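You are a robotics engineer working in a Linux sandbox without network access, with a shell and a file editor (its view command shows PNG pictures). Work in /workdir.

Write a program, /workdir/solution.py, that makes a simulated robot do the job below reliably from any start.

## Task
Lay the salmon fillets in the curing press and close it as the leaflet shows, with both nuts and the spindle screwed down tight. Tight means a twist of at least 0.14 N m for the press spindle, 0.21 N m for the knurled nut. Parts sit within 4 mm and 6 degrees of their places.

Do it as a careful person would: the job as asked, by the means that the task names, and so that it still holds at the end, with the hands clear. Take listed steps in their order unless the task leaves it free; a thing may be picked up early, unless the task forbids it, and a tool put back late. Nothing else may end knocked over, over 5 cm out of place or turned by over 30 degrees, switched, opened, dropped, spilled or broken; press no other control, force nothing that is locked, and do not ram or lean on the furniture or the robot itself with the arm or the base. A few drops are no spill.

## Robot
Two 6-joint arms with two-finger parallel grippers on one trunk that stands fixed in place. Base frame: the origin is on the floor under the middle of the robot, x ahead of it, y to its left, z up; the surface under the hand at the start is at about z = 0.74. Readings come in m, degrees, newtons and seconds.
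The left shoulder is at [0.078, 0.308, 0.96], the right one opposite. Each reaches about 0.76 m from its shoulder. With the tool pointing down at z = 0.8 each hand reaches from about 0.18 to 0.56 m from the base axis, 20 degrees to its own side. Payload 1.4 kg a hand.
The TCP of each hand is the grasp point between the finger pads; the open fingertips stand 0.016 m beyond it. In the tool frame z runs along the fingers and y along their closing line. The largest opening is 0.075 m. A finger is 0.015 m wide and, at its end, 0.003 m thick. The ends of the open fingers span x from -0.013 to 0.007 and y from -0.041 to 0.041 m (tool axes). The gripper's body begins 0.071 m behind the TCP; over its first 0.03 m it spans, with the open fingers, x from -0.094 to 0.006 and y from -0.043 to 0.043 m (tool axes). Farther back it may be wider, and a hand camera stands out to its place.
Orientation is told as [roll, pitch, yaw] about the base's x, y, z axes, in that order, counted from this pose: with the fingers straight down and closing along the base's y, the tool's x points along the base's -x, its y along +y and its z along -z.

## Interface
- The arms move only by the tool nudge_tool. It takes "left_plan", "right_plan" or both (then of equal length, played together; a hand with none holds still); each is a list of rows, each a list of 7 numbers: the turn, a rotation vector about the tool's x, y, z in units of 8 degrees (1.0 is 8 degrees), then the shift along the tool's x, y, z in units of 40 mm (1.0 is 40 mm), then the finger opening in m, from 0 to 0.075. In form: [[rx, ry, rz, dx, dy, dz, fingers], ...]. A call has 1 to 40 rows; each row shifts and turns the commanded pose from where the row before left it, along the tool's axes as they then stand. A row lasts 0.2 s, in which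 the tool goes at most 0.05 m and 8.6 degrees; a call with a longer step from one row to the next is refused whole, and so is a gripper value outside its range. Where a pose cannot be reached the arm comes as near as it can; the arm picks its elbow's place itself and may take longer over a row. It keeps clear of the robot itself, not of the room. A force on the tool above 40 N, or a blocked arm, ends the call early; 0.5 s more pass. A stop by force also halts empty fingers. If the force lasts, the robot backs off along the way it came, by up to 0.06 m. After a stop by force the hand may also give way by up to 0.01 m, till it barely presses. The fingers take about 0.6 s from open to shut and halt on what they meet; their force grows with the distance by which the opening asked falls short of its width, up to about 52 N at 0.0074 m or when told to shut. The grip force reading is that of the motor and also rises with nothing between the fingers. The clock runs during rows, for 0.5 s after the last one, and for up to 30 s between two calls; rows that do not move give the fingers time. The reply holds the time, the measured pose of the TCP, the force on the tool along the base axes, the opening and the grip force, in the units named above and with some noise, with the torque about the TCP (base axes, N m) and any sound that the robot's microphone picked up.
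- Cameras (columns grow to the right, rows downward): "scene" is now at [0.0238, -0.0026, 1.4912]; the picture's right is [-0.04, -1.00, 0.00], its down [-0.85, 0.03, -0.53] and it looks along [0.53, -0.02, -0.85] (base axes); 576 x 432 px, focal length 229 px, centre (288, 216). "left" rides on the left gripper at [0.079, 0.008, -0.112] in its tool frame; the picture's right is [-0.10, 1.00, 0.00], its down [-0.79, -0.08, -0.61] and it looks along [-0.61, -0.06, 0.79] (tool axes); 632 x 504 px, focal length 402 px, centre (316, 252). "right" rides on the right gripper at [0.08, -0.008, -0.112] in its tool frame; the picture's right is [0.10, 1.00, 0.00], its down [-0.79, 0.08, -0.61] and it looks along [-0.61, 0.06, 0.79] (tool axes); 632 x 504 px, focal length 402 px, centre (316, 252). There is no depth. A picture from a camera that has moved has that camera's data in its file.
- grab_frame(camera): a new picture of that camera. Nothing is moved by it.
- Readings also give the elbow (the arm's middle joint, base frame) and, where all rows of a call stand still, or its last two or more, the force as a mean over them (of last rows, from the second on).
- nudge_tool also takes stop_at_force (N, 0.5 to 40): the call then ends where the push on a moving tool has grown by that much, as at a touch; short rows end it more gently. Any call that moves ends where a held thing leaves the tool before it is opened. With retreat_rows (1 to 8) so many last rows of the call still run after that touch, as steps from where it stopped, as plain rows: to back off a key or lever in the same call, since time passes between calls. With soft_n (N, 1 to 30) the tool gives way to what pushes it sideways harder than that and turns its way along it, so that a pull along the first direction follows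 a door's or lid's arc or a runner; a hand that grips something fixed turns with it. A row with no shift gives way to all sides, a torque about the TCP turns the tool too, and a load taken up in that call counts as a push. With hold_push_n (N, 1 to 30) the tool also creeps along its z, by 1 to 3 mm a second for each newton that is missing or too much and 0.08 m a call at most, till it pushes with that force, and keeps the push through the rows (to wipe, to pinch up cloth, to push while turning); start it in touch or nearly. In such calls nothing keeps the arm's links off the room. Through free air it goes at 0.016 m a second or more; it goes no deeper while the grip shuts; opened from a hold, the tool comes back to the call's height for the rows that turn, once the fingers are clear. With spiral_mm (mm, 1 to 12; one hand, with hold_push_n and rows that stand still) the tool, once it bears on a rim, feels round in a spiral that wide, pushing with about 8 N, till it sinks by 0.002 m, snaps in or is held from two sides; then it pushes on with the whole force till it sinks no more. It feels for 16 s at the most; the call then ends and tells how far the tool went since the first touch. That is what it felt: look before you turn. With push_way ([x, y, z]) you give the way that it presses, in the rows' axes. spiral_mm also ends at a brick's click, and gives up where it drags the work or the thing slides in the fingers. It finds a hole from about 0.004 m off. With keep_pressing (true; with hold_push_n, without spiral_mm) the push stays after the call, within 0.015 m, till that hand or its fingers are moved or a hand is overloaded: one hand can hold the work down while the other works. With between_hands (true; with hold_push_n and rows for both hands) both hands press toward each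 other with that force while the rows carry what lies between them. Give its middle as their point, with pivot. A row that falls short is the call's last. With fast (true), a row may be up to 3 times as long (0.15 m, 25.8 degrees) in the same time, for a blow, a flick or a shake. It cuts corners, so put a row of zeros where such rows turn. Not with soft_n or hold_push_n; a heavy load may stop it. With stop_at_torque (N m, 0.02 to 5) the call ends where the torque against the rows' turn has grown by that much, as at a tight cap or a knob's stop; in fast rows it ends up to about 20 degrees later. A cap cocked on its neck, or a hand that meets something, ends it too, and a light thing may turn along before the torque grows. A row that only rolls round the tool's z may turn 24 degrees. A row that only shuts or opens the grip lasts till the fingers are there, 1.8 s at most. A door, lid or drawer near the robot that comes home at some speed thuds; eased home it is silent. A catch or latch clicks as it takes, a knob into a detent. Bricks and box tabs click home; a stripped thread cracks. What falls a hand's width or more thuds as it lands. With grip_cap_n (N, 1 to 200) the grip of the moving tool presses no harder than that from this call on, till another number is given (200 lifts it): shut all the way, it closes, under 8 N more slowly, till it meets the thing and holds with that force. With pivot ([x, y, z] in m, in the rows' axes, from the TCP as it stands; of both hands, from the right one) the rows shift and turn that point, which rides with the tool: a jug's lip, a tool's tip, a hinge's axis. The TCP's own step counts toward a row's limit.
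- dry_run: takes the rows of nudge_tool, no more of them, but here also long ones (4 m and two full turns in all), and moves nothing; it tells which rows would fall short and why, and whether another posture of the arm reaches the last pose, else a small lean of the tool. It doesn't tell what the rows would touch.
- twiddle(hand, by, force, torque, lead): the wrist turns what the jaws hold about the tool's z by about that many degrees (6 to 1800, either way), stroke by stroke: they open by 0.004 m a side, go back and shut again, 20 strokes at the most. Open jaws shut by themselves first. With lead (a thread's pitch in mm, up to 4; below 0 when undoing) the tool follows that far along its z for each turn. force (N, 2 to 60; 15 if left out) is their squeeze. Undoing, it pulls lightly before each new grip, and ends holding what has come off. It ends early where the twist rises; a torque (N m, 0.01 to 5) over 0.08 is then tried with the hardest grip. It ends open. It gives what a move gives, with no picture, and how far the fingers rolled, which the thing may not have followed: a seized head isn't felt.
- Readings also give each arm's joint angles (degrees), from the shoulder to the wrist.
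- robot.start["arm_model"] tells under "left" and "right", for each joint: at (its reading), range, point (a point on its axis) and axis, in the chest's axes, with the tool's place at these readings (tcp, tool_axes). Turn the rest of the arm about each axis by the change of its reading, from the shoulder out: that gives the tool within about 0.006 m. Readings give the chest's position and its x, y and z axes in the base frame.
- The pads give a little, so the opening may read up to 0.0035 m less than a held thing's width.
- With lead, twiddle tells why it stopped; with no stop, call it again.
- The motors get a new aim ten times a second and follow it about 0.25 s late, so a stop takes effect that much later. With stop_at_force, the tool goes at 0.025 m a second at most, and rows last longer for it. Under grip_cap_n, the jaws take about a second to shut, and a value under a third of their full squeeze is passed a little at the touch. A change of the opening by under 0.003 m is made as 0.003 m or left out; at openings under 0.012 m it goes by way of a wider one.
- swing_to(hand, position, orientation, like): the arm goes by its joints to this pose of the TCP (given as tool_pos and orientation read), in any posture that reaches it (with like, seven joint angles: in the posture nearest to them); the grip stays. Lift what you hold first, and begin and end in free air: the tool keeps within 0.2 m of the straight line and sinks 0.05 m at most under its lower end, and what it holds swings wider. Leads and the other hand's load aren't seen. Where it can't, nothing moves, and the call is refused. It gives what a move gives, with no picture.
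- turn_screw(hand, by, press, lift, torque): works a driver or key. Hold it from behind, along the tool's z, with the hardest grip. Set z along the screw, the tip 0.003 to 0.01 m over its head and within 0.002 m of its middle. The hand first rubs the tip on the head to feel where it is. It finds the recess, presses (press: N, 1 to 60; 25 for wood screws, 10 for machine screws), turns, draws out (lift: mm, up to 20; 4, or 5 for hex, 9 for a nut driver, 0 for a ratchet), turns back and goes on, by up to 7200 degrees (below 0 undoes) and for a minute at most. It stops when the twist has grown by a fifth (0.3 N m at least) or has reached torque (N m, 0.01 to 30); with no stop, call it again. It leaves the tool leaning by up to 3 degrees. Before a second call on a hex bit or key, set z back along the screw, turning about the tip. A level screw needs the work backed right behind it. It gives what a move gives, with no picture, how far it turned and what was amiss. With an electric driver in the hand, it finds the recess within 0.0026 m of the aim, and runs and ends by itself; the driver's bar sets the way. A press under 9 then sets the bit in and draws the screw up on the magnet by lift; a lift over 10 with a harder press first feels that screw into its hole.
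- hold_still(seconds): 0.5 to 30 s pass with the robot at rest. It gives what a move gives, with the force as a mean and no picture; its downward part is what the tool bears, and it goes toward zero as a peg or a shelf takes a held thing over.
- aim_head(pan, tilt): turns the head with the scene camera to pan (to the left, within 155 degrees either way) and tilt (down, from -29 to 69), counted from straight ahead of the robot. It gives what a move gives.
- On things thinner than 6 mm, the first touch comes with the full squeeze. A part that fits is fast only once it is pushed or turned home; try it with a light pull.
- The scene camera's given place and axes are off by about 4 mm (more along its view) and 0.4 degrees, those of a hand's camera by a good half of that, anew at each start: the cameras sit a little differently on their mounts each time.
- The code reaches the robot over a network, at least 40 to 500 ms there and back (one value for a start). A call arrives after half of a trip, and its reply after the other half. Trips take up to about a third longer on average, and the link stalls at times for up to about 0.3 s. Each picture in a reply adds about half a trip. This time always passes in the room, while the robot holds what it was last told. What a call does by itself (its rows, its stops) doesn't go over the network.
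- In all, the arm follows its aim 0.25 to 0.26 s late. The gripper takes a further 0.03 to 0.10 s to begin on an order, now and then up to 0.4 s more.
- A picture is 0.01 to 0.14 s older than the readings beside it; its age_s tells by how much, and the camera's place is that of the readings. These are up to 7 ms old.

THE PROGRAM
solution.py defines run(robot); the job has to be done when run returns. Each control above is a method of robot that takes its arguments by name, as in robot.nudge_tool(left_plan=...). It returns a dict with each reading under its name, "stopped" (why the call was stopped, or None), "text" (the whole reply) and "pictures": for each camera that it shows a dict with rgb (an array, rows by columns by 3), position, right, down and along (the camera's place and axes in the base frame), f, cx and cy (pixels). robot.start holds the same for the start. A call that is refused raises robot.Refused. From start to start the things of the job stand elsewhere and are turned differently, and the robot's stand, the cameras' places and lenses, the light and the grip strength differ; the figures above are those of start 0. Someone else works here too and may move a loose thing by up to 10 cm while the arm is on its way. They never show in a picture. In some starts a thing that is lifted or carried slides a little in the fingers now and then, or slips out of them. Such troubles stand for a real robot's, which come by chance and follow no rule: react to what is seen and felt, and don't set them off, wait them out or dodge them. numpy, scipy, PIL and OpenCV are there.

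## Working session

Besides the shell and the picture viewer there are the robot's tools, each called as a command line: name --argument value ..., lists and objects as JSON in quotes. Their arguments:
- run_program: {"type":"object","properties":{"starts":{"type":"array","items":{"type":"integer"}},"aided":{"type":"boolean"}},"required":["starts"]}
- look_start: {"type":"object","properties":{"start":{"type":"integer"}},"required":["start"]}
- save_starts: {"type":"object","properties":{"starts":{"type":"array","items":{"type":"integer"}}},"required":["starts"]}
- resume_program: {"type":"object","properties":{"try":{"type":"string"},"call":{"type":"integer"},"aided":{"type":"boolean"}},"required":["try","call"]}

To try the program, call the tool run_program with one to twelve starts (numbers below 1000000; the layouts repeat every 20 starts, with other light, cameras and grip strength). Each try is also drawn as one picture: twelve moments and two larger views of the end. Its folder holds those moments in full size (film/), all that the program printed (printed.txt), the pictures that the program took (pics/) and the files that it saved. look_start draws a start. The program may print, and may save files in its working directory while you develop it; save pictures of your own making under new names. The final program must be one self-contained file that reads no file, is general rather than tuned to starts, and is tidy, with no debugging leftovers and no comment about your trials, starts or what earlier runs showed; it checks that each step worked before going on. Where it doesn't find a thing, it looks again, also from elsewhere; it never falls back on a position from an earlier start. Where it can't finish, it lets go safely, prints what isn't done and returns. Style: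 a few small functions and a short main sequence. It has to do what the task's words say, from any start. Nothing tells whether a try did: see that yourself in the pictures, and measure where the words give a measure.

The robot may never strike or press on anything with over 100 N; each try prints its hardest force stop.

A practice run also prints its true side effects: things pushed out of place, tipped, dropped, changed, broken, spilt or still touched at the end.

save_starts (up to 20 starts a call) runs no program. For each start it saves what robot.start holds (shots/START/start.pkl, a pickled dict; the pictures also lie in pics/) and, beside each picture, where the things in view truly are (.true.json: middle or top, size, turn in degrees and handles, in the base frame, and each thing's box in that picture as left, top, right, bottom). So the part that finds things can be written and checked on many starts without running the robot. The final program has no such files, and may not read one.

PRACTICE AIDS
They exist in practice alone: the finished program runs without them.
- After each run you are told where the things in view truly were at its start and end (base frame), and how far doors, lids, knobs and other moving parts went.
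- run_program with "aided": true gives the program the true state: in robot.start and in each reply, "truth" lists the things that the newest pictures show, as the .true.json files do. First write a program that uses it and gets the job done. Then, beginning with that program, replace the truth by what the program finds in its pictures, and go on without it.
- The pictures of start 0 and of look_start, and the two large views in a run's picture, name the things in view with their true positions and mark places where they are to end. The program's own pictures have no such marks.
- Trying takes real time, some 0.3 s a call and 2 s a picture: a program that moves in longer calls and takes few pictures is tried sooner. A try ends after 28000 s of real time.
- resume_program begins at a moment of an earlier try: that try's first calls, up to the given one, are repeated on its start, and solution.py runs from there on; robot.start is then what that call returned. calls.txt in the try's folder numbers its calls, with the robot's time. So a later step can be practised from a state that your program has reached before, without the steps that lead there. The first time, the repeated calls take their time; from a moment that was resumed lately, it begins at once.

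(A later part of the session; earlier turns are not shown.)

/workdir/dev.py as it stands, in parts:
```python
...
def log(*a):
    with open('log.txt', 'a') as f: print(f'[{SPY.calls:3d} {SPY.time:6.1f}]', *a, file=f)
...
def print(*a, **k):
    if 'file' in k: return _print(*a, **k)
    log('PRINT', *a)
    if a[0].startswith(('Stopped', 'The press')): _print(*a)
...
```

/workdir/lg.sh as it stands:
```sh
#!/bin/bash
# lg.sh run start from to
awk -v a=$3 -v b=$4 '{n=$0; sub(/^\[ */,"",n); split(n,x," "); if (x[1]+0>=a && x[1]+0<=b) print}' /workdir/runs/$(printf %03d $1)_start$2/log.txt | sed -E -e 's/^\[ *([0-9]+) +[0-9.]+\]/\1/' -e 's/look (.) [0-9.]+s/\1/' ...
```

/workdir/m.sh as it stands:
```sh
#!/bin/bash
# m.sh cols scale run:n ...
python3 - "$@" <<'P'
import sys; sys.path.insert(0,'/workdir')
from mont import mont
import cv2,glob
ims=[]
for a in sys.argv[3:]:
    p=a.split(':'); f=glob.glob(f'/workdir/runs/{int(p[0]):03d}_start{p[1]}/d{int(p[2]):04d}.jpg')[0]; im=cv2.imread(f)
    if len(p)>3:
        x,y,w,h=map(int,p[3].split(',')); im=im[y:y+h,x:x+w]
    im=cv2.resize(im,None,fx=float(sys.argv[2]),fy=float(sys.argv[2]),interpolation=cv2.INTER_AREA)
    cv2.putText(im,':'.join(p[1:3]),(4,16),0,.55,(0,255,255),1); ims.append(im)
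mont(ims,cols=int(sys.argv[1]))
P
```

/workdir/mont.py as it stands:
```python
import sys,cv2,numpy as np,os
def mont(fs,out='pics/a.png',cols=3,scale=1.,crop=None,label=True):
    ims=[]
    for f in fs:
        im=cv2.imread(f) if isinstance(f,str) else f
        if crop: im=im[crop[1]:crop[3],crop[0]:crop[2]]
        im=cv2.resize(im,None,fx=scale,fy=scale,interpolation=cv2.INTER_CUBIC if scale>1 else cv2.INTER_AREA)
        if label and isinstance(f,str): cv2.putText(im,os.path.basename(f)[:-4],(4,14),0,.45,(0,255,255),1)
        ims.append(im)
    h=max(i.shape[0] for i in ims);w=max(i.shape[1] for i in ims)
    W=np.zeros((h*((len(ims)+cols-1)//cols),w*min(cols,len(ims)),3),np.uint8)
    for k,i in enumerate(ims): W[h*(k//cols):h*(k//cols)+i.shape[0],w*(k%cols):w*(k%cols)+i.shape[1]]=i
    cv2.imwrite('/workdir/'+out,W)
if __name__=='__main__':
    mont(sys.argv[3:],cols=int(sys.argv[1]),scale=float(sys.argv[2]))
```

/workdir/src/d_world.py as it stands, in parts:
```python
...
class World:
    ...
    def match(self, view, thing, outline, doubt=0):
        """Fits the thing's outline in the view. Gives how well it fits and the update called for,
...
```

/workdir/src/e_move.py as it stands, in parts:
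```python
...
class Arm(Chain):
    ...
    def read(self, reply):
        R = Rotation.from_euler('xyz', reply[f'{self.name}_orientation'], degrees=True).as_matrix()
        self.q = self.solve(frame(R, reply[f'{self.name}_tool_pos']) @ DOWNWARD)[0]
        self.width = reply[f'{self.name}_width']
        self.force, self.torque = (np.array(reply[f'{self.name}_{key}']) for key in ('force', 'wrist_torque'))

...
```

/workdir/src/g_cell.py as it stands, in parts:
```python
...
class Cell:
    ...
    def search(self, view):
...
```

View /workdir/pics/a.png

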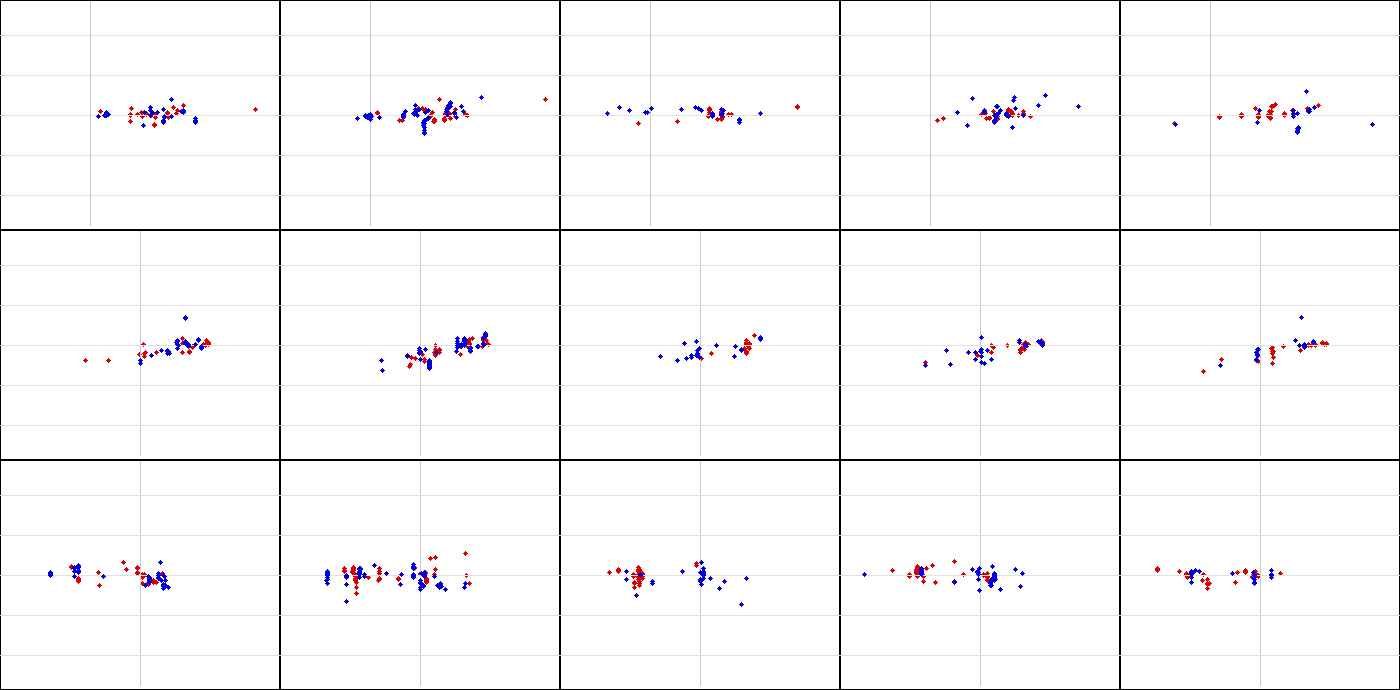

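```bash
cd /workdir && ./m.sh 3 0.4 26:11:181 26:11:189 26:11:193 26:11:199 26:11:270 26:11:273; for s in 4 6 7 8 10 11 12 13 14 15 17; do echo -n "$s: "; awk '/TAKE (fillet|sachet|lemon|cucumb)/{if(t!="")printf "%s(%s) ",t,m; match($0,/TAKE [a-z]+/); t=substr($0,RSTART+5,3); match($0,/tilt [-0-9]+/); t=t substr($0,RSTART+5,RLENGTH-5); match($0,/at \[ *[-0-9]+/); x=substr($0,RSTART+4,RLENGTH-4)+0; t=t "@" x; m=0; next} /TAKE/{if(t!="")printf "%s(%s) ",t,m; t=""} /inhand/{match($0,/tilt [0-9]+\/[0-9]+/); split(substr($0,RSTART+5,RLENGTH-5),a,"/"); if(a[2]+0>m)m=a[2]+0} END{print t}' runs/026_start$s/log.txt; done
```

```text
4: fil30@-8(1) fil-0@0(0) fil45@-16(1) sac-0@-12(22) sac10@-12(0) sac10@12(23) sac20@-12(1) sac20@-12(2) cuc30@0(1) lem20@0(1) lem30@0(14) cuc10@0(1) 
6: fil45@8(1) fil45@-8(1) sac20@0(1) cuc45@0(1) lem30@0(1) lem38@0(16) cuc30@0(1) 
7: fil38@-8(0) fil30@8(1) fil30@8(1) fil45@16(1) sac-0@12(1) cuc30@0(1) lem20@0(1) lem20@0(1) cuc10@0(0) cuc10@0(1) 
8: fil45@-8(1) fil45@-16(6) sac10@0(1) cuc50@0(3) lem30@0(0) lem38@0(18) lem38@0(1) cuc20@0(1) 
10: fil30@-16(1) fil45@0(1) fil38@8(2) sac20@0(1) cuc30@0(1) lem20@0(2) lem20@0(2) cuc20@0(1) 
11: fil10@16(73) fil45@8(93) fil-0@-16(0) fil50@0(34) fil45@0(180) fil50@0(179) fil58@-8
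12: fil45@8(31) fil45@8(1) sac10@12(1) fil50@16(0) fil38@16(13) cuc45@0(1) lem38@0(0) lem38@0(0) cuc45@0(1) cuc30@0(0) cuc50@0(0) cuc30@0(0) cuc20@0(0) cuc38@0(0) cuc38@0
13: fil30@-8(1) fil50@-8(3) sac10@0(1) cuc30@0(1) lem30@0(1) lem20@0(1) cuc10@0(0) 
14: fil30@-8(0) fil20@-8(1) fil30@-16(2) sac10@0(1) cuc20@0(0) lem-0@0(0) lem-0@0(0) lem-0@0(0) lem-0@0(0) lem-0@0(0) lem-0@0(0) lem-0@0(0) lem-0@0(0) lem-0@0(0) lem-0@0(0) lem-0@0(0) lem-0@0(0) lem-0@0(0) lem-0@0(0) lem-0@0(0) lem-0@0
15: fil30@8(1) fil30@16(1) sac10@12(0) cuc20@0(2) lem10@0(0) lem10@0(1) lem20@0(1) cuc10@0(1) 
17: fil45@-8(1) fil30@-8(3) sac20@0(1) fil50@0(4) fil30@8(6) fil30@8(4) fil45@-8(5) fil54@-8(5) sac30@-12(0) sac30@0(89) sac20@-12(90) sac38@0(0) sac30@12(0) sac30@12(0) sac38@12
```

View /workdir/pics/a.png

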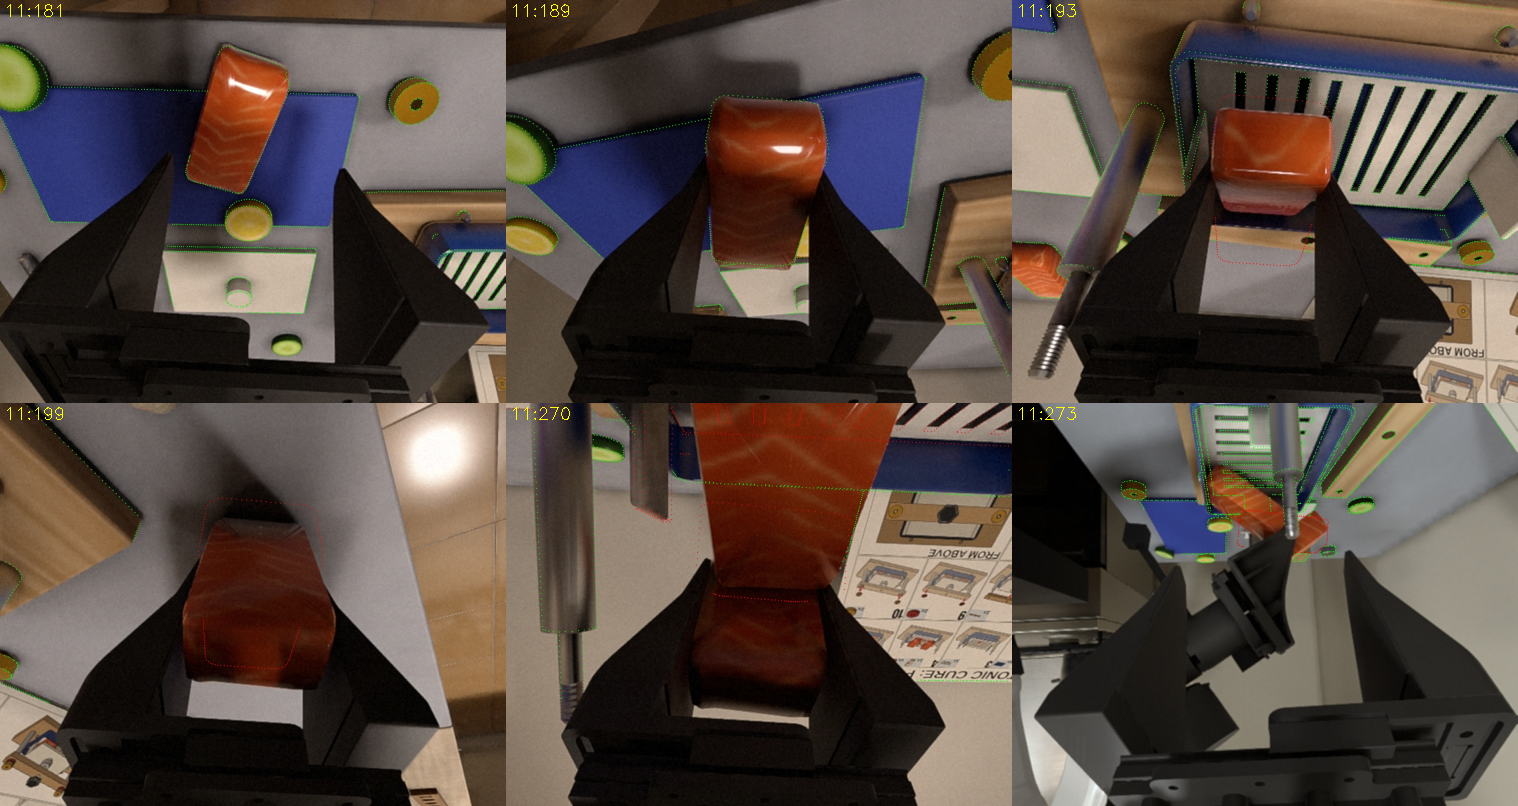

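```bash
cd /workdir && cat > t37.py <<'E'
import re,glob,collections,sys
for d in sorted(glob.glob(f'runs/0{sys.argv[1]}_start*')):
    L=open(d+'/calls_full.txt').read().split('\n'); calls={int(a.split()[0]):(a,b) for a,b in zip(L[::2],L[1::2])}
    out=[]
    for l in open(d+'/log.txt'):
        m=re.match(r'\[\s*(\d+) .*TAKE (\w+) .*?(left|right) (ROUGH)?.*tilt (\S+) swing (\S+).* at \[(.*)\]',l)
        if m and m[2] in sys.argv[2:]:
            c=int(m[1])
            for k in range(c+1,c+22):
                if k in calls and 'grip_cap' in calls[k][0]:
                    g=lambda k,key:float(re.search(m[3]+'_'+key+r': ([-\d.]+)',calls[k][1])[1])
                    at=[round(float(x)) for x in m[7].split()]; n=[j for j in range(k+1,k+8) if j in calls and 'nudge' in calls[j][0]][-1]
                    out.append(f"{c}{m[2][:3]}{'R' if m[4] else ''} {m[5]}@{at[0]},{at[2]} {g(k,'width')*1000:.1f}/{g(k,'grasp_force'):.1f}>{g(n,'width')*1000:.1f}/{g(n,'grasp_force'):.1f}"); break
    print(d[14:],' | '.join(dict.fromkeys(out)))
E
python3 t37.py 26 fillet; ./lg.sh 26 12 100 150 | grep -v -E " view |trim" | cut -c1-130 | head -24
```

```text
10 108fil 30@-16,16 46.3/6.0>46.3/5.9 | 157filR 45@0,14 50.7/4.3>46.8/4.6 | 174fil 38@8,18 46.3/7.3>46.3/6.5
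11 181fil 10@16,18 46.9/3.8>46.9/4.5 | 205fil 45@8,14 45.9/4.9>45.9/5.2 | 244fil -0@-16,18 46.5/4.0>46.9/4.6 | 254fil 50@0,16 46.5/4.0>46.9/4.6 | 288fil 45@0,18 45.9/5.5>45.9/6.3 | 339fil 50@0,16 46.9/4.3>46.9/4.4 | 383fil 58@-8,18 45.9/7.2>45.9/7.4
12 121fil 45@8,16 44.6/0.1>44.6/0.1 | 162fil 45@8,16 46.7/3.5>46.7/3.6 | 236fil 50@16,18 45.4/0.3>45.4/0.1 | 256fil 38@16,16 46.2/0.1>46.2/0.1
13 116fil 30@-8,18 46.7/3.3>46.7/3.6 | 154fil 50@-8,16 46.1/4.4>46.1/4.9
14 131fil 30@-8,18 46.3/6.2>74.6/0.1 | 144fil 20@-8,16 46.0/6.4>46.0/6.9 | 182fil 30@-16,16 46.3/6.7>46.3/6.2
15 114fil 30@8,18 46.2/6.0>46.2/6.1 | 150fil 30@16,18 45.6/7.2>45.6/6.2
16 
17 111fil 45@-8,16 46.2/5.7>46.2/6.3 | 149fil 30@-8,18 46.2/5.4>46.2/5.1 | 245filR 50@0,18 55.4/2.7>45.5/0.0 | 275fil 30@8,18 46.9/4.3>46.6/3.6 | 318fil 30@8,18 46.0/6.1>46.0/6.1 | 352fil 45@-8,18 46.2/6.1>46.2/5.8 | 390fil 54@-8,18 46.0/6.3>46.0/6.7
4 116fil 30@-8,18 46.1/6.0>46.1/6.4 | 151filR -0@0,14 46.1/6.4>46.1/6.2 | 169fil 45@-16,16 45.8/9.3>45.8/8.4
6 109fil 45@8,16 46.4/7.7>46.4/6.7 | 156fil 45@-8,16 46.2/6.2>46.2/5.6
7 119fil 38@-8,14 46.1/6.4>46.1/6.0 | 123fil 30@8,18 46.1/6.4>46.1/6.0 | 158fil 30@8,18 46.1/6.3>46.1/6.8 | 198fil 45@16,16 45.9/8.1>45.9/7.7
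8 113fil 45@-8,14 46.5/3.1>46.5/3.5 | 151fil 45@-16,16 46.5/4.9>46.5/4.7
100 r w75.0 rack 0.98 err[0 -1 0] tilt 1/1 inhand [92.1 -0.7 -14.6] off [0.9 1.2 30.1] turn 0.1 lean 1.4
103 l w31.4 rack 0.90 err[-0 -0 -0] tilt 1/1 inhand [92.1 -0.6 -14.7] off [-0.5 -0.7 36.9] turn -0.0 lean 1.0
104 r w75.0 rack 0.95 err[-0 -0 -0] tilt 1/1 inhand [92.1 -0.6 -14.5] off [-0.7 -0.7 36.7] turn 0.0 lean 0.9
106 l w31.2 rack 0.89 err[0 -0 1] tilt 1/0 inhand [92.1 -0.5 -14.7] off [-0.8 0.5 5.6] turn -0.3 lean 0.7
107 r w75.0 rack 0.98 err[1 -0 0] tilt 1/0 inhand [92.1 -0.4 -14.6] off [-0.9 0.4 5.5] turn -0.3 lean 0.6
111 r w75.0 rack 0.97 err[1 -0 0] tilt 0/0 off [0.1 -1.6 0.1] turn -0.1 lean 0.2
116 l w75.0 rack 0.95 err[0 0 -0] tilt 0/0 off [0.3 -1.5 -0 ] turn -0.2 lean 0.1
116 SEATED rack [0.3 -1.5 -0 ] turn -0.2 lean 0.1
117 SNAP 1 drain rack
117 SEATED rack [0.3 -1.5 -0 ] turn -0.2 lean 0.1
121 r w75.0 fillet 0.84 err[-1 1 0] tilt 15/16
121 TAKE fillet [347.3 -157.6 747 ] left cost 4.4 tilt 45 swing 0 open 61 at [8 -0 16]
125 l w61.0 fillet 0.86 err[-1 1 0] tilt 15/16
127 l w61.0 fillet 0.93 err[-1 1 0] tilt 15/16
130 ! nudge_tool stopped in row 2 (left hand): the held thing left the tool; the commanded pose is now the measured one
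132 l w44.8 fillet 0.61 err[-4 -0 12] tilt 15/31 inhand [4.3 -0.2 25.7]
136 l w44.6 fillet 0.71 err[194 152 56] tilt 18/13 inhand [14.2 0.4 26.6] off [3.9 -1.5 25.2] turn -1.4 lean 18.6 | low: leafle0.4
138 l w44.6 fillet 0.58 err[194 152 56] tilt 18/13 inhand [14.1 0.4 27.4] off [3.1 -1.5 24.8] turn -1.5 lean 18.0 | low: leafle0.4
139 r w75.0 fillet 0.52 err[194 152 56] tilt 18/13 inhand [14.1 0.4 27.4] off [3.2 -1.5 24.8] turn -1.5 lean 18.0 | low: fillet0.5
141 l w44.6 fillet 0.63 err[194 151 57] tilt 1/13 inhand [14 0.4 27.7] off [-0 -0.3 26.1] turn 0.0 lean 1.5
142 r w75.0 fillet 0.61 err[195 151 57] tilt 1/13 inhand [13.7 0.3 28.7] off [-1 -0.3 25.8] turn 0.1 lean 1.4
145 l w44.6 fillet 0.04 err[193 151 39] tilt 0/13 inhand [13.8 0.3 28.6] off [-0.1 -0.5 7.9] turn 0.1 lean 0.2 | low: fillet0.0
146 r w75.0 fillet 0.68 err[193 151 39] tilt 1/13 inhand [14.2 0.2 28.7] off [0 -0.4 7.5] turn -0.0 lean 1.2
148 l w44.6 fillet 1.00 err[194 151 35] tilt 3/13 inhand [13.7 0.2 29.7] off [-1.7 -0.1 3.5] turn 0.3 lean 2.9
```

```bash
cd /workdir && ls && wc -l src/* && cat build.sh && cat src/a_geom.py src/b_see.py
```

```text
base.py
build.sh
cal.py
calib.pkl
dev.py
dims.py
e1.py
e2.py
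e3.py
ed.py
errs.py
finger.pkl
kin.py
lg.sh
lib.py
lk.py
m.sh
main0.py
mock.py
mont.py
mount.pkl
o1.txt
o2.txt
pics
rec.py
rp.py
runs
shots
solution.py
src
src_v1
src_v2
src_v3
src_v4
src_v5
src_v6
st.sh
start0
surv.pkl
t1.py
t10.py
t11.py
t12.py
t13.py
t14.py
t15.py
t16.py
t17.py
t18.py
t19.py
t2.py
t20.py
t21.py
t22.py
t23.py
t24.py
t26.py
t27.py
t28.py
t29.py
t3.py
t30.py
t31.py
t32.py
t33.py
t34.py
t35.py
t36.py
t37.py
t38.py
t39.py
t4.py
t40.py
t41.py
t42.py
t43.npy
t43.py
t44.py
t45.py
t46.py
t5.py
t6.py
t7.py
t8.py
t9.py
tr.py
vis.py
x0.py
x1.py
x10.py
x11.py
x2.py
x3.py
x4.py
x5.py
x6.py
x7.py
x8.py
x9.py
  239 src/a_geom.py
  254 src/b_see.py
  131 src/c_arm.py
  204 src/d_world.py
  145 src/e_move.py
  334 src/f_plan.py
  154 src/g_cell.py
  214 src/h_skill.py
  105 src/i_screw.py
  103 src/m_main.py
 1883 total
#!/bin/bash
# build.sh [experiment.py]: dev build; with "final" the plain program
cd /workdir
if [ "$1" = final ]; then cat src/*.py > solution.py; else (echo "import os; os.environ['OMP_NUM_THREADS']=os.environ['OPENBLAS_NUM_THREADS']='1'"; cat src/*.py dev.py $1) > solution.py; fi
python3 -c "import ast;ast.parse(open('solution.py').read())" && wc -l solution.py
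"""Packs the curing press as its leaflet shows and screws it down.

Every part has a small solid model. Its outline is fitted in the pictures, and one Kalman filter keeps the
parts' poses together with the arms' own errors. Grips and paths are chosen by reach and clearance.
Poses are 4x4 matrices in the base frame, lengths are metres (mm in the tables) and angles degrees.
"""
import collections
import contextlib
import copy
import functools
import itertools

import cv2
import numpy as np
from numpy.linalg import inv, norm, solve
from scipy.spatial import KDTree
from scipy.spatial.transform import Rotation

TABLE = .74
UP = np.array([0, 0, 1.])
DOWNWARD = np.diag([-1., 1., -1., 1.])


class Trouble(Exception):
    """A step did not work."""


# ---------------------------------------------------------------- poses

def frame(R=np.eye(3), p=(0, 0, 0)):
    T = np.eye(4)
    T[:3, :3], T[:3, 3] = R, p
    return T


def shift(x=0., y=0., z=0.):
    return frame(p=(x, y, z))


def spin(axis, degrees):
    T = np.eye(4)
    i, j = {'x': (1, 2), 'y': (2, 0), 'z': (0, 1)}[axis]
    T[i, i] = T[j, j] = np.cos(np.radians(degrees))
    T[j, i] = np.sin(np.radians(degrees))
    T[i, j] = -T[j, i]
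    return T


def twist(x):
    """The pose for a shift x[:3] and a rotation vector x[3:] in radians."""
    return frame(cv2.Rodrigues(np.array(x[3:], float))[0], x[:3])


def untwist(T):
    return np.r_[T[:3, 3], Rotation.from_matrix(T[:3, :3]).as_rotvec()]


def adjoint(T):
    R = T[:3, :3]
    return np.block([[R, np.cross(T[:3, 3], R.T).T], [0 * R, R]])


def apply(T, points):
    return np.asarray(points) @ T[:3, :3].T + T[:3, 3]


def heading(v):
    return np.degrees(np.arctan2(v[1], v[0]))


def wrap(degrees, period=360):
    return (degrees + period / 2) % period - period / 2


def lean(T):
    return np.degrees(np.arccos(np.clip(T[2, 2], -1, 1)))


def level(T, z):
    """T set flat at the height z."""
    return shift(T[0, 3], T[1, 3], z) @ spin('z', heading(T[:3, 0]))


def between(A, B, steps):
    """Even steps from A, left out, to B."""
    x = untwist(inv(A) @ B)
    return [A @ twist(x * i / steps) for i in range(1, steps + 1)]


def hand_pose(p, azimuth, tilt, roll=0.):
    """The tool at p, leaning from straight down by tilt toward the azimuth, and rolled about itself."""
    return shift(*p) @ spin('z', azimuth) @ spin('y', -tilt) @ spin('z', roll) @ DOWNWARD


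def spread(mm, degrees):
    """Standard deviations of a pose."""
    return np.r_[np.ones(3) * mm / 1000, np.radians(np.ones(3) * degrees)]


# ---------------------------------------------------------------- models of the parts

Piece = collections.namedtuple('Piece', 'size marks rounding')


def slab(a, b, z0, z1, marks, r=0., x=0., y=0., rounding=0.):
    """An a by b prism with corners rounded by r and rims by the rounding. Its marks: s solid, t top rim,
    b bottom rim, v sides, h rim of a hole, o only the outline shows, k six lobes."""
    return Piece(np.array([x, y, a / 2, b / 2, r, z0, z1]) / 1000, marks, rounding / 1000)


def drum(d, z0, z1, marks, x=0., rounding=0., y=0.):
    return slab(d, d, z0, z1, marks, d / 2, x, y, rounding)


def contour(x, y, a, b, r):
    arc = np.linspace(0, np.pi / 2, 8 if r else 1)
    corners = np.array([[1, 1], [-1, 1], [-1, -1], [1, -1]]) * [a - r, b - r] + [x, y]
    points = np.vstack([c + r * np.c_[np.cos(arc + k * np.pi / 2), np.sin(arc + k * np.pi / 2)]
                        for k, c in enumerate(corners)])
    return points[norm(points - np.roll(points, 1, 0), axis=1) > 1e-6]


def edges_of(size, marks, radius):
    """Rows of point, direction, the two faces' normals, whether it shows only as an outline, and its radius."""
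    x, y, a, b, r, z0, z1 = size
    ring = contour(x, y, a - radius, b - radius, r - radius)
    if 'k' in marks:
        ring *= 1 + .07 * np.cos(6 * np.arctan2(ring[:, 1:], ring[:, :1]))
    z0, z1 = z0 + radius, z1 - radius
    sides = np.roll(ring, -1, 0) - ring
    normals = np.c_[sides[:, 1], -sides[:, 0], 0 * sides[:, 0]] / norm(sides, axis=1)[:, None]
    lines = []
    for p, side, n, before in zip(ring, sides, normals, np.roll(normals, 1, 0)):
        if 't' in marks or 'h' in marks:
            lines.append((np.r_[p, z1], np.r_[side, 0], UP, UP if 'h' in marks else n, 'o' in marks))
        if 'b' in marks:
            lines.append((np.r_[p, z0], np.r_[side, 0], -UP, n, 'o' in marks))
        if 'v' in marks:
            lines.append((np.r_[p, z0], UP * (z1 - z0), before, n, r > 0))
    return [np.r_[p + d * (i + .5) / count, d / norm(d), n1, n2, smooth, radius]
            for p, d, n1, n2, smooth in lines for count in [max(1, round(norm(d) / .002))] for i in range(count)]


def faces_of(size):
    """The planes that bound a solid, with a sphere round it."""
    x, y, a, b, r, z0, z1 = size
    angles = np.arange(0, 2 * np.pi, np.pi / (10 if r else 2))
    n = np.c_[np.cos(angles), np.sin(angles), 0 * angles]
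    offsets = n[:, :2] @ [x, y] + abs(n[:, :2]) @ [a - r, b - r] + r
    return (np.vstack([n, UP, -UP]), np.r_[offsets, z1, -z0],
            np.array([x, y, (z0 + z1) / 2]), norm([a, b, (z1 - z0) / 2]))


def skin_of(size, step):
    """Points on a solid's top, bottom and sides."""
    x, y, a, b, r, z0, z1 = size
    axes = [np.linspace(lo, hi, 2 + int((hi - lo) / step)) for lo, hi in ((-a, a), (-b, b), (z0, z1))]
    points = np.array(list(itertools.product(*axes)))
    points = points[(abs(points[:, 0]) == a) | (abs(points[:, 1]) == b) | np.isin(points[:, 2], (z0, z1))]
    core = np.clip(points[:, :2], [r - a, r - b], [a - r, b - r])
    out = points[:, :2] - core
    points[:, :2] = core + out * np.minimum(1, r / (norm(out, axis=1, keepdims=True) + 1e-9)) + [x, y]
    return points


class Kind:
    """A sort of part: its colour, its model and how rough that is (mm), the turn after which it looks the
    same (0 if round), and the ways in which it can lie on the table."""

    def __init__(self, name, colour, pieces, period=180, rough=.15, rests=(np.eye(4),)):
        self.name, self.colour, self.period, self.rough, self.rests = name, colour, period, rough, rests
        self.body, self.bears = pieces[0].size, pieces[0].size[2] > .04
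        self.edges = np.array([row for piece in pieces for row in edges_of(*piece)])
        self.solids = np.array([piece.size for piece in pieces if 's' in piece.marks])
        self.faces = [faces_of(size) for size in self.solids]
        self.radius = max(norm(centre) + r for _, _, centre, r in self.faces)
        self.skin = np.vstack([skin_of(size, max(.01, self.radius / 15)) for size in self.solids])
        self.box = (self.skin.max(0) + self.skin.min(0)) / 2, np.ptp(self.skin, axis=0) / 2

    def stances(self):
        """The poses in which it may lie at a spot."""
        step = np.clip(.7 / self.radius, 4, 15)
        return [spin('z', turn) @ rest for rest in self.rests
                for turn in np.arange(0, 360 if lean(rest) else self.period or 1, step)
                if self is not LEAFLET or abs(wrap(turn)) < 15]

    def distance(self, points):
        """Signed distance of points in the part's frame from the part."""
        x, y, a, b, r, z0, z1 = self.solids.T[:, :, None]
        dx, dy = abs(points[:, 0] - x) - a + r, abs(points[:, 1] - y) - b + r
        flat = np.hypot(np.maximum(dx, 0), np.maximum(dy, 0)) + np.minimum(np.maximum(dx, dy), 0) - r
        dz = np.maximum(points[:, 2] - z1, z0 - points[:, 2])
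        return (np.hypot(np.maximum(flat, 0), np.maximum(dz, 0)) + np.minimum(np.maximum(flat, dz), 0)).min(0)

    def hides(self, eye, points):
        """Which points the part hides from the eye, all in the part's frame."""
        hidden = np.zeros(len(points), bool)
        length = norm(points - eye, axis=1)
        rays = (points - eye) / length[:, None]
        for normals, offsets, centre, radius in self.faces:
            k = np.flatnonzero(norm(centre - eye) ** 2 - (rays @ (centre - eye)) ** 2 < radius ** 2)
            slope = rays[k] @ normals.T + 1e-12
            t = (offsets - .0003 - normals @ eye) / slope
            enter, leave = np.where(slope < 0, t, 0).max(1), np.where(slope > 0, t, 9).min(1)
            hidden[k] |= enter < np.minimum(leave, length[k] - .0005)
        return hidden


ENDS = (-1, 1)
STUD_X = 118
BASE = Kind('press base', 'wood', [
    slab(280, 150, 3.6, 24, 'stbv', 2.4, rounding=2.4),
    *(drum(17.9, 24, 128.2, 'stbv', s * STUD_X) for s in ENDS),
    *(drum(7.7, 128.2, 163, 'sv', s * STUD_X) for s in ENDS),
    *(drum(7.3, 24, 28, 'sbv', s * x, y=y) for s in ENDS for x, y in ((97.4, 0), (60, 64.5), (60, -64.5)))])
DISH = Kind('curing dish', 'blue', [
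    slab(184, 118, 5, 35.5, 'tv', 10), slab(180, 113.2, 0, 35.6, 'h', 8.3), slab(180, 114, 0, 4, 's', 9),
    *(slab(170, 2.4, 2, 35.5, 's', y=s * 57.5) for s in ENDS),
    *(slab(2.4, 104, 2, 35.5, 's', x=s * 90.5) for s in ENDS)], rough=.6)
RACK = Kind('drain rack', 'white', [
    slab(172.2, 106.3, 0, 8.3, 'st'), *(slab(5, 79.4, 0, 8.3, 'h', x=16 * i) for i in range(-4, 5)),
    *(slab(3, 32, 8.3, 58, 'stv', x=s * 84) for s in ENDS)])
SACHET = Kind('juniper sachet', 'linen', [slab(70, 22.3, -.3, 18.3, 'stbvo', 7.8, rounding=7.8)], rough=.4)
FILLET = Kind('salmon fillet', 'salmon', [
    slab(93, 47.2, 0, 26.8, 'stvo', 7.9, rounding=2.8), slab(94, 48.3, .9, 26, 'bo', 8.2, rounding=1.6)], rough=.7)
LEMON = Kind('lemon slice', 'yellow', [drum(41.7, .3, 9.7, 'stbv')], 0, .25)
CUCUMBER = Kind('cucumber slice', 'green', [drum(40.9, .3, 9.8, 'stbv')], 0, .25)
PLATE = Kind('press plate', 'white', [slab(156, 103.8, .6, 7.4, 'stbv'), drum(27, 7.4, 25.9, 'stbv')])
CAP = Kind('thrust cap', 'steel', [drum(37.3, .2, 14.1, 'stbv')], 0)
BEAM = Kind('press beam', 'wood', [
    slab(272, 38.1, .4, 20, 'stbv'), drum(12.5, 0, 20, 'h'), *(drum(9, 0, 20, 'h', s * STUD_X) for s in ENDS)])
COLLAR = Kind('collar', 'red', [drum(27.7, 1, 8.9, 'stbv'), drum(8.8, 0, 8.9, 'h')], 0, .25)
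NUT = Kind('knurled nut', 'brass', [drum(29.6, 5.1, 16.1, 'stbv'), drum(8.1, 0, 16.1, 'h'), drum(16, 0, 5, 's')], 0)
LYING = shift(-.06, 0, .0058) @ spin('y', 74)
SPINDLE = Kind('press spindle', 'black', [
    drum(45, 60.2, 74, 'stbvok'), drum(21.3, 50.3, 60.2, 'sbvo'), drum(11, 0, 50.3, 'sbvo')], 60, .4, (LYING, np.eye(4)))
BLOCK = Kind('spindle block', 'wood', [slab(60, 60, 0, 33.8, 'stbv'), drum(13.3, 0, 33.8, 'h')], 90, .3)
BOARD = Kind('cutting board', 'blue salmon yellow green', [slab(260, 125, 0, 8, 'st', 3)], rough=1.2)
LEAFLET = Kind('leaflet', 'white', [slab(297, 420, -4, 0, 'st', x=148.5)], 360, 6, (shift(z=.004) @ spin('y', -60),))


# ---------------------------------------------------------------- what is believed, and how surely

class Belief:
    """The joint covariance of everything that is estimated. Each node corrects itself by a slice of the state."""

    def __init__(self):
        self.nodes, self.cov = [], np.zeros((0, 0))

    def add(self, node, sigma):
        node.at = np.arange(len(sigma)) + len(self.cov)
        self.cov = np.pad(self.cov, (0, len(sigma)))
        self.nodes.append(node)
        self.loosen(node.at, sigma)

    def loosen(self, at, sigma, keep=0.):
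        """Keeps only a share of what is known about these states."""
        self.cov[at] *= keep
        self.cov[:, at] *= keep
        self.cov[at, at] += (1 - keep ** 2) * np.square(sigma)

    def reset(self, node, sigma, axes=np.eye(3)):
        """Forgets what was known of a pose; its doubt is now sigma along these axes."""
        self.loosen(node.at, np.zeros(6))
        A = adjoint(frame(axes))
        self.cov[np.ix_(node.at, node.at)] = A @ np.diag(sigma ** 2) @ A.T

    def widen(self, node, sigma):
        self.cov[node.at, node.at] += sigma ** 2

    def fuse(self, H, info, evidence):
        gain = self.cov @ H.T @ inv(np.eye(6) + info @ H @ self.cov @ H.T)
        step = gain @ evidence
        for node in self.nodes:
            node.correct(step[node.at])
        self.cov -= gain @ info @ H @ self.cov
        self.cov = (self.cov + self.cov.T) / 2


class Thing:
    """A part. Its place counts from its carrier: the hand that holds it, or the base once it is in the press."""

    def __init__(self, kind, place=shift(z=-1)):
        self.kind, self.place, self.carrier = kind, place, None

    @property
    def held(self):
        return isinstance(self.carrier, Chain)

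    @property
    def pose(self):
        return self.carrier.pose @ self.place if self.carrier else self.place

    def sensitivity(self):
        return adjoint(self.pose)

    def correct(self, step):
        self.place = self.place @ twist(step)


class Head:
    """The scene camera."""
    SIGMA = spread((4, 4, 7), .4)

    def __init__(self, belief):
        self.name, self.error, self.told, self.white = 'scene', np.zeros(6), np.eye(4), None
        belief.add(self, self.SIGMA)

    @property
    def camera(self):
        return self.told @ twist(self.error)

    def take_place(self, told):
        self.told = told

    def sensitivity(self):
        return adjoint(self.camera)

    def correct(self, step):
        self.error += step


# ---------------------------------------------------------------- pictures

# The share of an outline that lies on edges, the error of its pose, and what the picture tells of that error.
Fit = collections.namedtuple('Fit', 'share error info evidence')


def crowd(pixels):
    """How closely points lie together in a picture."""
    return np.exp(-(KDTree(pixels).query(pixels, 8)[0] / 5) ** 2).sum()


class Sight:
    """What the camera of an arm or of the head has in view."""

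    def __init__(self, picture, owner):
        self.owner, self.f, self.centre = owner, picture['f'], np.array([picture['cx'], picture['cy']]) - .5
        self.free = np.pad(np.ones(np.array(picture['rgb'].shape[:2]) - 6, np.uint8), 3)

    def pixels(self, points):
        """Where points in the camera's frame show."""
        return points[..., :2] / np.maximum(points[..., 2:], .01) * self.f + self.centre

    def project(self, points):
        """Where points of the room show."""
        return self.pixels(apply(inv(self.owner.camera), points))

    def sample(self, image, pixels):
        x, y = (np.clip(np.round(pixels[..., i]).astype(int), 0, image.shape[1 - i] - 1) for i in (0, 1))
        return image[y, x]

    def cover(self, points):
        """Masks a convex body, given in the camera's frame."""
        hull = cv2.convexHull(np.round(self.pixels(points)).astype(np.int32))
        cv2.fillConvexPoly(self.free, hull, 0)
        cv2.polylines(self.free, [hull], True, 0, 6)

    def visible(self, points, things):
        """Which points of the room are in plain view."""
        camera = self.owner.camera
        local = apply(inv(camera), points)
        k = np.flatnonzero((local[:, 2] > .03) & (self.sample(self.free, self.pixels(local)) > 0))
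        for thing in things:
            if len(k):
                back = inv(thing.pose)
                k = k[~thing.kind.hides(apply(back, camera[:3, 3]), apply(back, points[k]))]
        return k

    def outline(self, thing, things):
        """The thing's edge points in view and their directions, in its own frame."""
        pose, rows = thing.pose, thing.kind.edges
        C = inv(self.owner.camera) @ pose
        points, along, n1, n2 = (rows[:, i:i + 3] for i in (0, 3, 6, 9))
        rays = inv(C)[:3, 3] - points
        first, second = (rays * n1).sum(1) > 0, (rays * n2).sum(1) > 0
        out = np.where((first == second)[:, None], n1 + n2, np.cross(along, rays))
        out *= (np.sign((out * (n1 + n2)).sum(1)) / (norm(out, axis=1) + 1e-9))[:, None]
        points = points + out * rows[:, 13:]
        k = np.flatnonzero(np.where(rows[:, 12] > 0, first != second, first | second))
        cells = np.round(self.pixels(apply(C, points[k])) / 2.5).astype(int) @ [1, 9999]
        k = k[np.unique(cells, return_index=True)[1]]
        if thing.kind is SPINDLE:
            k = k[~thing.kind.hides(inv(C)[:3, 3], (points + .0025 * out - rays)[k])]
        k = k[self.visible(apply(pose, points[k]), [t for t in things if t is not thing or not rows[0, 12]])]
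        return points[k], along[k]

    def trace(self, points, along, C):
        """Pixels, normals, and how the edges move along their normals as the thing shifts and turns."""
        local = apply(C, points)
        pixels = self.pixels(local)
        tangent = self.pixels(local + 1e-4 * along @ C[:3, :3].T) - pixels
        n = tangent[:, ::-1] * [1, -1] / (norm(tangent, axis=1, keepdims=True) + 1e-9)
        g = self.f / local[:, 2:] * np.c_[n, -(n * local[:, :2]).sum(1) / local[:, 2]] @ C[:3, :3]
        return pixels, n, np.c_[g, np.cross(points, g)]

    def promise(self, thing, things):
        """What a picture from here would tell of the thing's pose."""
        points, along = self.outline(thing, things)
        J = self.trace(points, along, inv(self.owner.camera) @ thing.pose)[2]
        return J.T @ J * self.trust(thing, len(points))

    def trust(self, thing, count):
        """The weight of an outline point. Neighbours err alike, so many of them tell no more than a dozen."""
        blur = thing.kind.rough / 1000 * self.f / norm(thing.pose[:3, 3] - self.owner.camera[:3, 3])
        return 12 / max(count, 40) / (.1 + blur ** 2)


class View(Sight):
    """A picture."""

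    def __init__(self, picture, owner):
        super().__init__(picture, owner)
        self.rgb, self.tints = picture['rgb'], None
        U, _, V = np.linalg.svd(np.c_[picture['right'], picture['down'], picture['along']])
        owner.take_place(frame(U @ V, picture['position']))
        smooth = cv2.GaussianBlur(self.rgb.astype(np.float32) + 25, (0, 0), .8)
        grey = smooth.mean(2, keepdims=True)
        self.image = grey + 2 * (smooth - grey)
        gx, gy = (cv2.Sobel(self.image, cv2.CV_32F, *o, scale=.125) / grey for o in ((1, 0), (0, 1)))
        xx, xy, yy = (gx * gx).mean(2), (gx * gy).mean(2), (gy * gy).mean(2)
        size = np.sqrt(xx + yy) + 1e-6
        self.grain = np.dstack([xx - yy, 2 * xy]) / (size * (size + .03))[..., None]

    def blank(self, image, things):
        """The image with the hand and these things wiped out."""
        image = image * self.free
        for thing in things:
            local = apply(inv(self.owner.camera) @ thing.pose, skin_of(thing.kind.body, .02))
            if (local[:, 2] > .03).any():
                cv2.fillConvexPoly(image, cv2.convexHull(self.pixels(local[local[:, 2] > .03]).round().astype(np.int32)), 0)
        return image

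    def edges(self, pixels, n, reach):
        """The offset along n to the likeliest edge, and its contrast."""
        d = np.arange(-reach - 1, reach + 1.01, .5)
        line = pixels[:, None] + n[:, None] * d[:, None]
        profile = sum(cv2.remap(self.image, (line + o * n[:, None, ::-1] * [1, -1]).astype(np.float32), None,
                                cv2.INTER_LINEAR, borderMode=cv2.BORDER_REPLICATE) for o in (-1, 0, 1))
        slope = np.sqrt(((profile[:, 2:] - profile[:, :-2]) ** 2).mean(2))
        peak = (slope[:, 1:-1] >= slope[:, 2:]) & (slope[:, 1:-1] > slope[:, :-2])
        contrast = peak * slope[:, 1:-1] / profile[:, 2:-2].mean(2)
        i, j = np.arange(len(n)), (np.sqrt(contrast) * np.exp(-(d[2:-2] / reach) ** 2)).argmax(1)
        a, b, c = slope[i, j], slope[i, j + 1], slope[i, j + 2]
        offset = d[j + 2] + .25 * (a - c) / np.minimum(a - 2 * b + c, -1e-9) * peak[i, j]
        return offset, contrast[i, j] * self.sample(self.free, pixels)

    def slide(self, points, along, C, cov, reach):
        """Tries likely poses and shifts in the picture; gives the pixels where the outline lies best on edges."""
        grain = cv2.GaussianBlur(self.grain * self.free[..., None], (0, 0), .8 + reach / 40)
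        grain = np.pad(grain, ((reach, reach), (reach, reach), (0, 0)))
        middle = self.pixels(apply(C, points)).mean(0)
        far = np.hypot(*np.ogrid[-reach:reach + 1, -reach:reach + 1]) / reach
        draws = np.random.default_rng(0).multivariate_normal(np.zeros(6), cov, min(reach, 40), check_valid='ignore')
        best = (-np.inf, None)
        for error in [np.zeros(6), *draws]:
            pixels, n, _ = self.trace(points, along, C @ twist(error))
            pixels += middle - pixels.mean(0)
            k = np.flatnonzero(self.sample(self.free, pixels))[::1 + len(n) // 150]
            score = np.zeros(far.shape)
            for (x, y), (a, b) in zip(np.round(pixels[k]).astype(int), n[k]):
                score += grain[y:y + 2 * reach + 1, x:x + 2 * reach + 1] @ np.float32([a * a - b * b, 2 * a * b])
            score = score / (len(k) + 1) - .06 * far ** 2
            if score.max() > best[0]:
                best = score.max(), pixels + np.unravel_index(score.argmax(), score.shape)[::-1] - reach
        return best[1]

    def refine(self, points, along, C, prior, error, reaches):
        """Draws the outline onto the nearest edges. Lines of it that fall together count only once."""
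        for reach in reaches:
            pixels, n, J = self.trace(points, along, C @ twist(error))
            offset, contrast = self.edges(pixels, n, reach)
            weight = np.minimum(contrast / .06, 1) ** 2 / (1 + (offset / (.4 * reach)) ** 2) ** 2
            info = J.T @ (J * weight[:, None])
            evidence = J.T @ (weight * offset) + info @ error
            error = solve(info + prior, evidence)
        alone = min(1, crowd(self.pixels(apply(C, points))) / crowd(pixels))
        return Fit(alone * np.mean(np.minimum(contrast / .03, 1) ** 2 * (abs(offset) < 1.2)), error, info, evidence)

    def fit(self, points, along, C, cov):
        """Fits an outline whose pose C is off by cov, from where it is and from where it slides to."""
        prior, error = inv(cov), np.zeros(6)
        J = self.trace(points, along, C)[2]
        doubt = np.sqrt(((J @ cov) * J).sum(1).max())
        reaches = (8, 8, 6, 5, 4, 3, 3, 2, 2)[0 if doubt > 8 else 3 if doubt > 3 else 5:]
        fits = [self.refine(points, along, C, prior, error, reaches)]
        if doubt > 1.2 and fits[0].share < .93:
            goal = self.slide(points, along, C, cov, int(min(3 * doubt + 2, 90)))
            for _ in range(3):
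                pixels, n, J = self.trace(points, along, C @ twist(error))
                error = error + solve(J.T @ J + prior, J.T @ ((goal - pixels) * n).sum(1) - prior @ error)
            fits.append(self.refine(points, along, C, prior, error, reaches))
        return max(fits, key=lambda fit: fit.share - .003 * fit.error @ prior @ fit.error)
```

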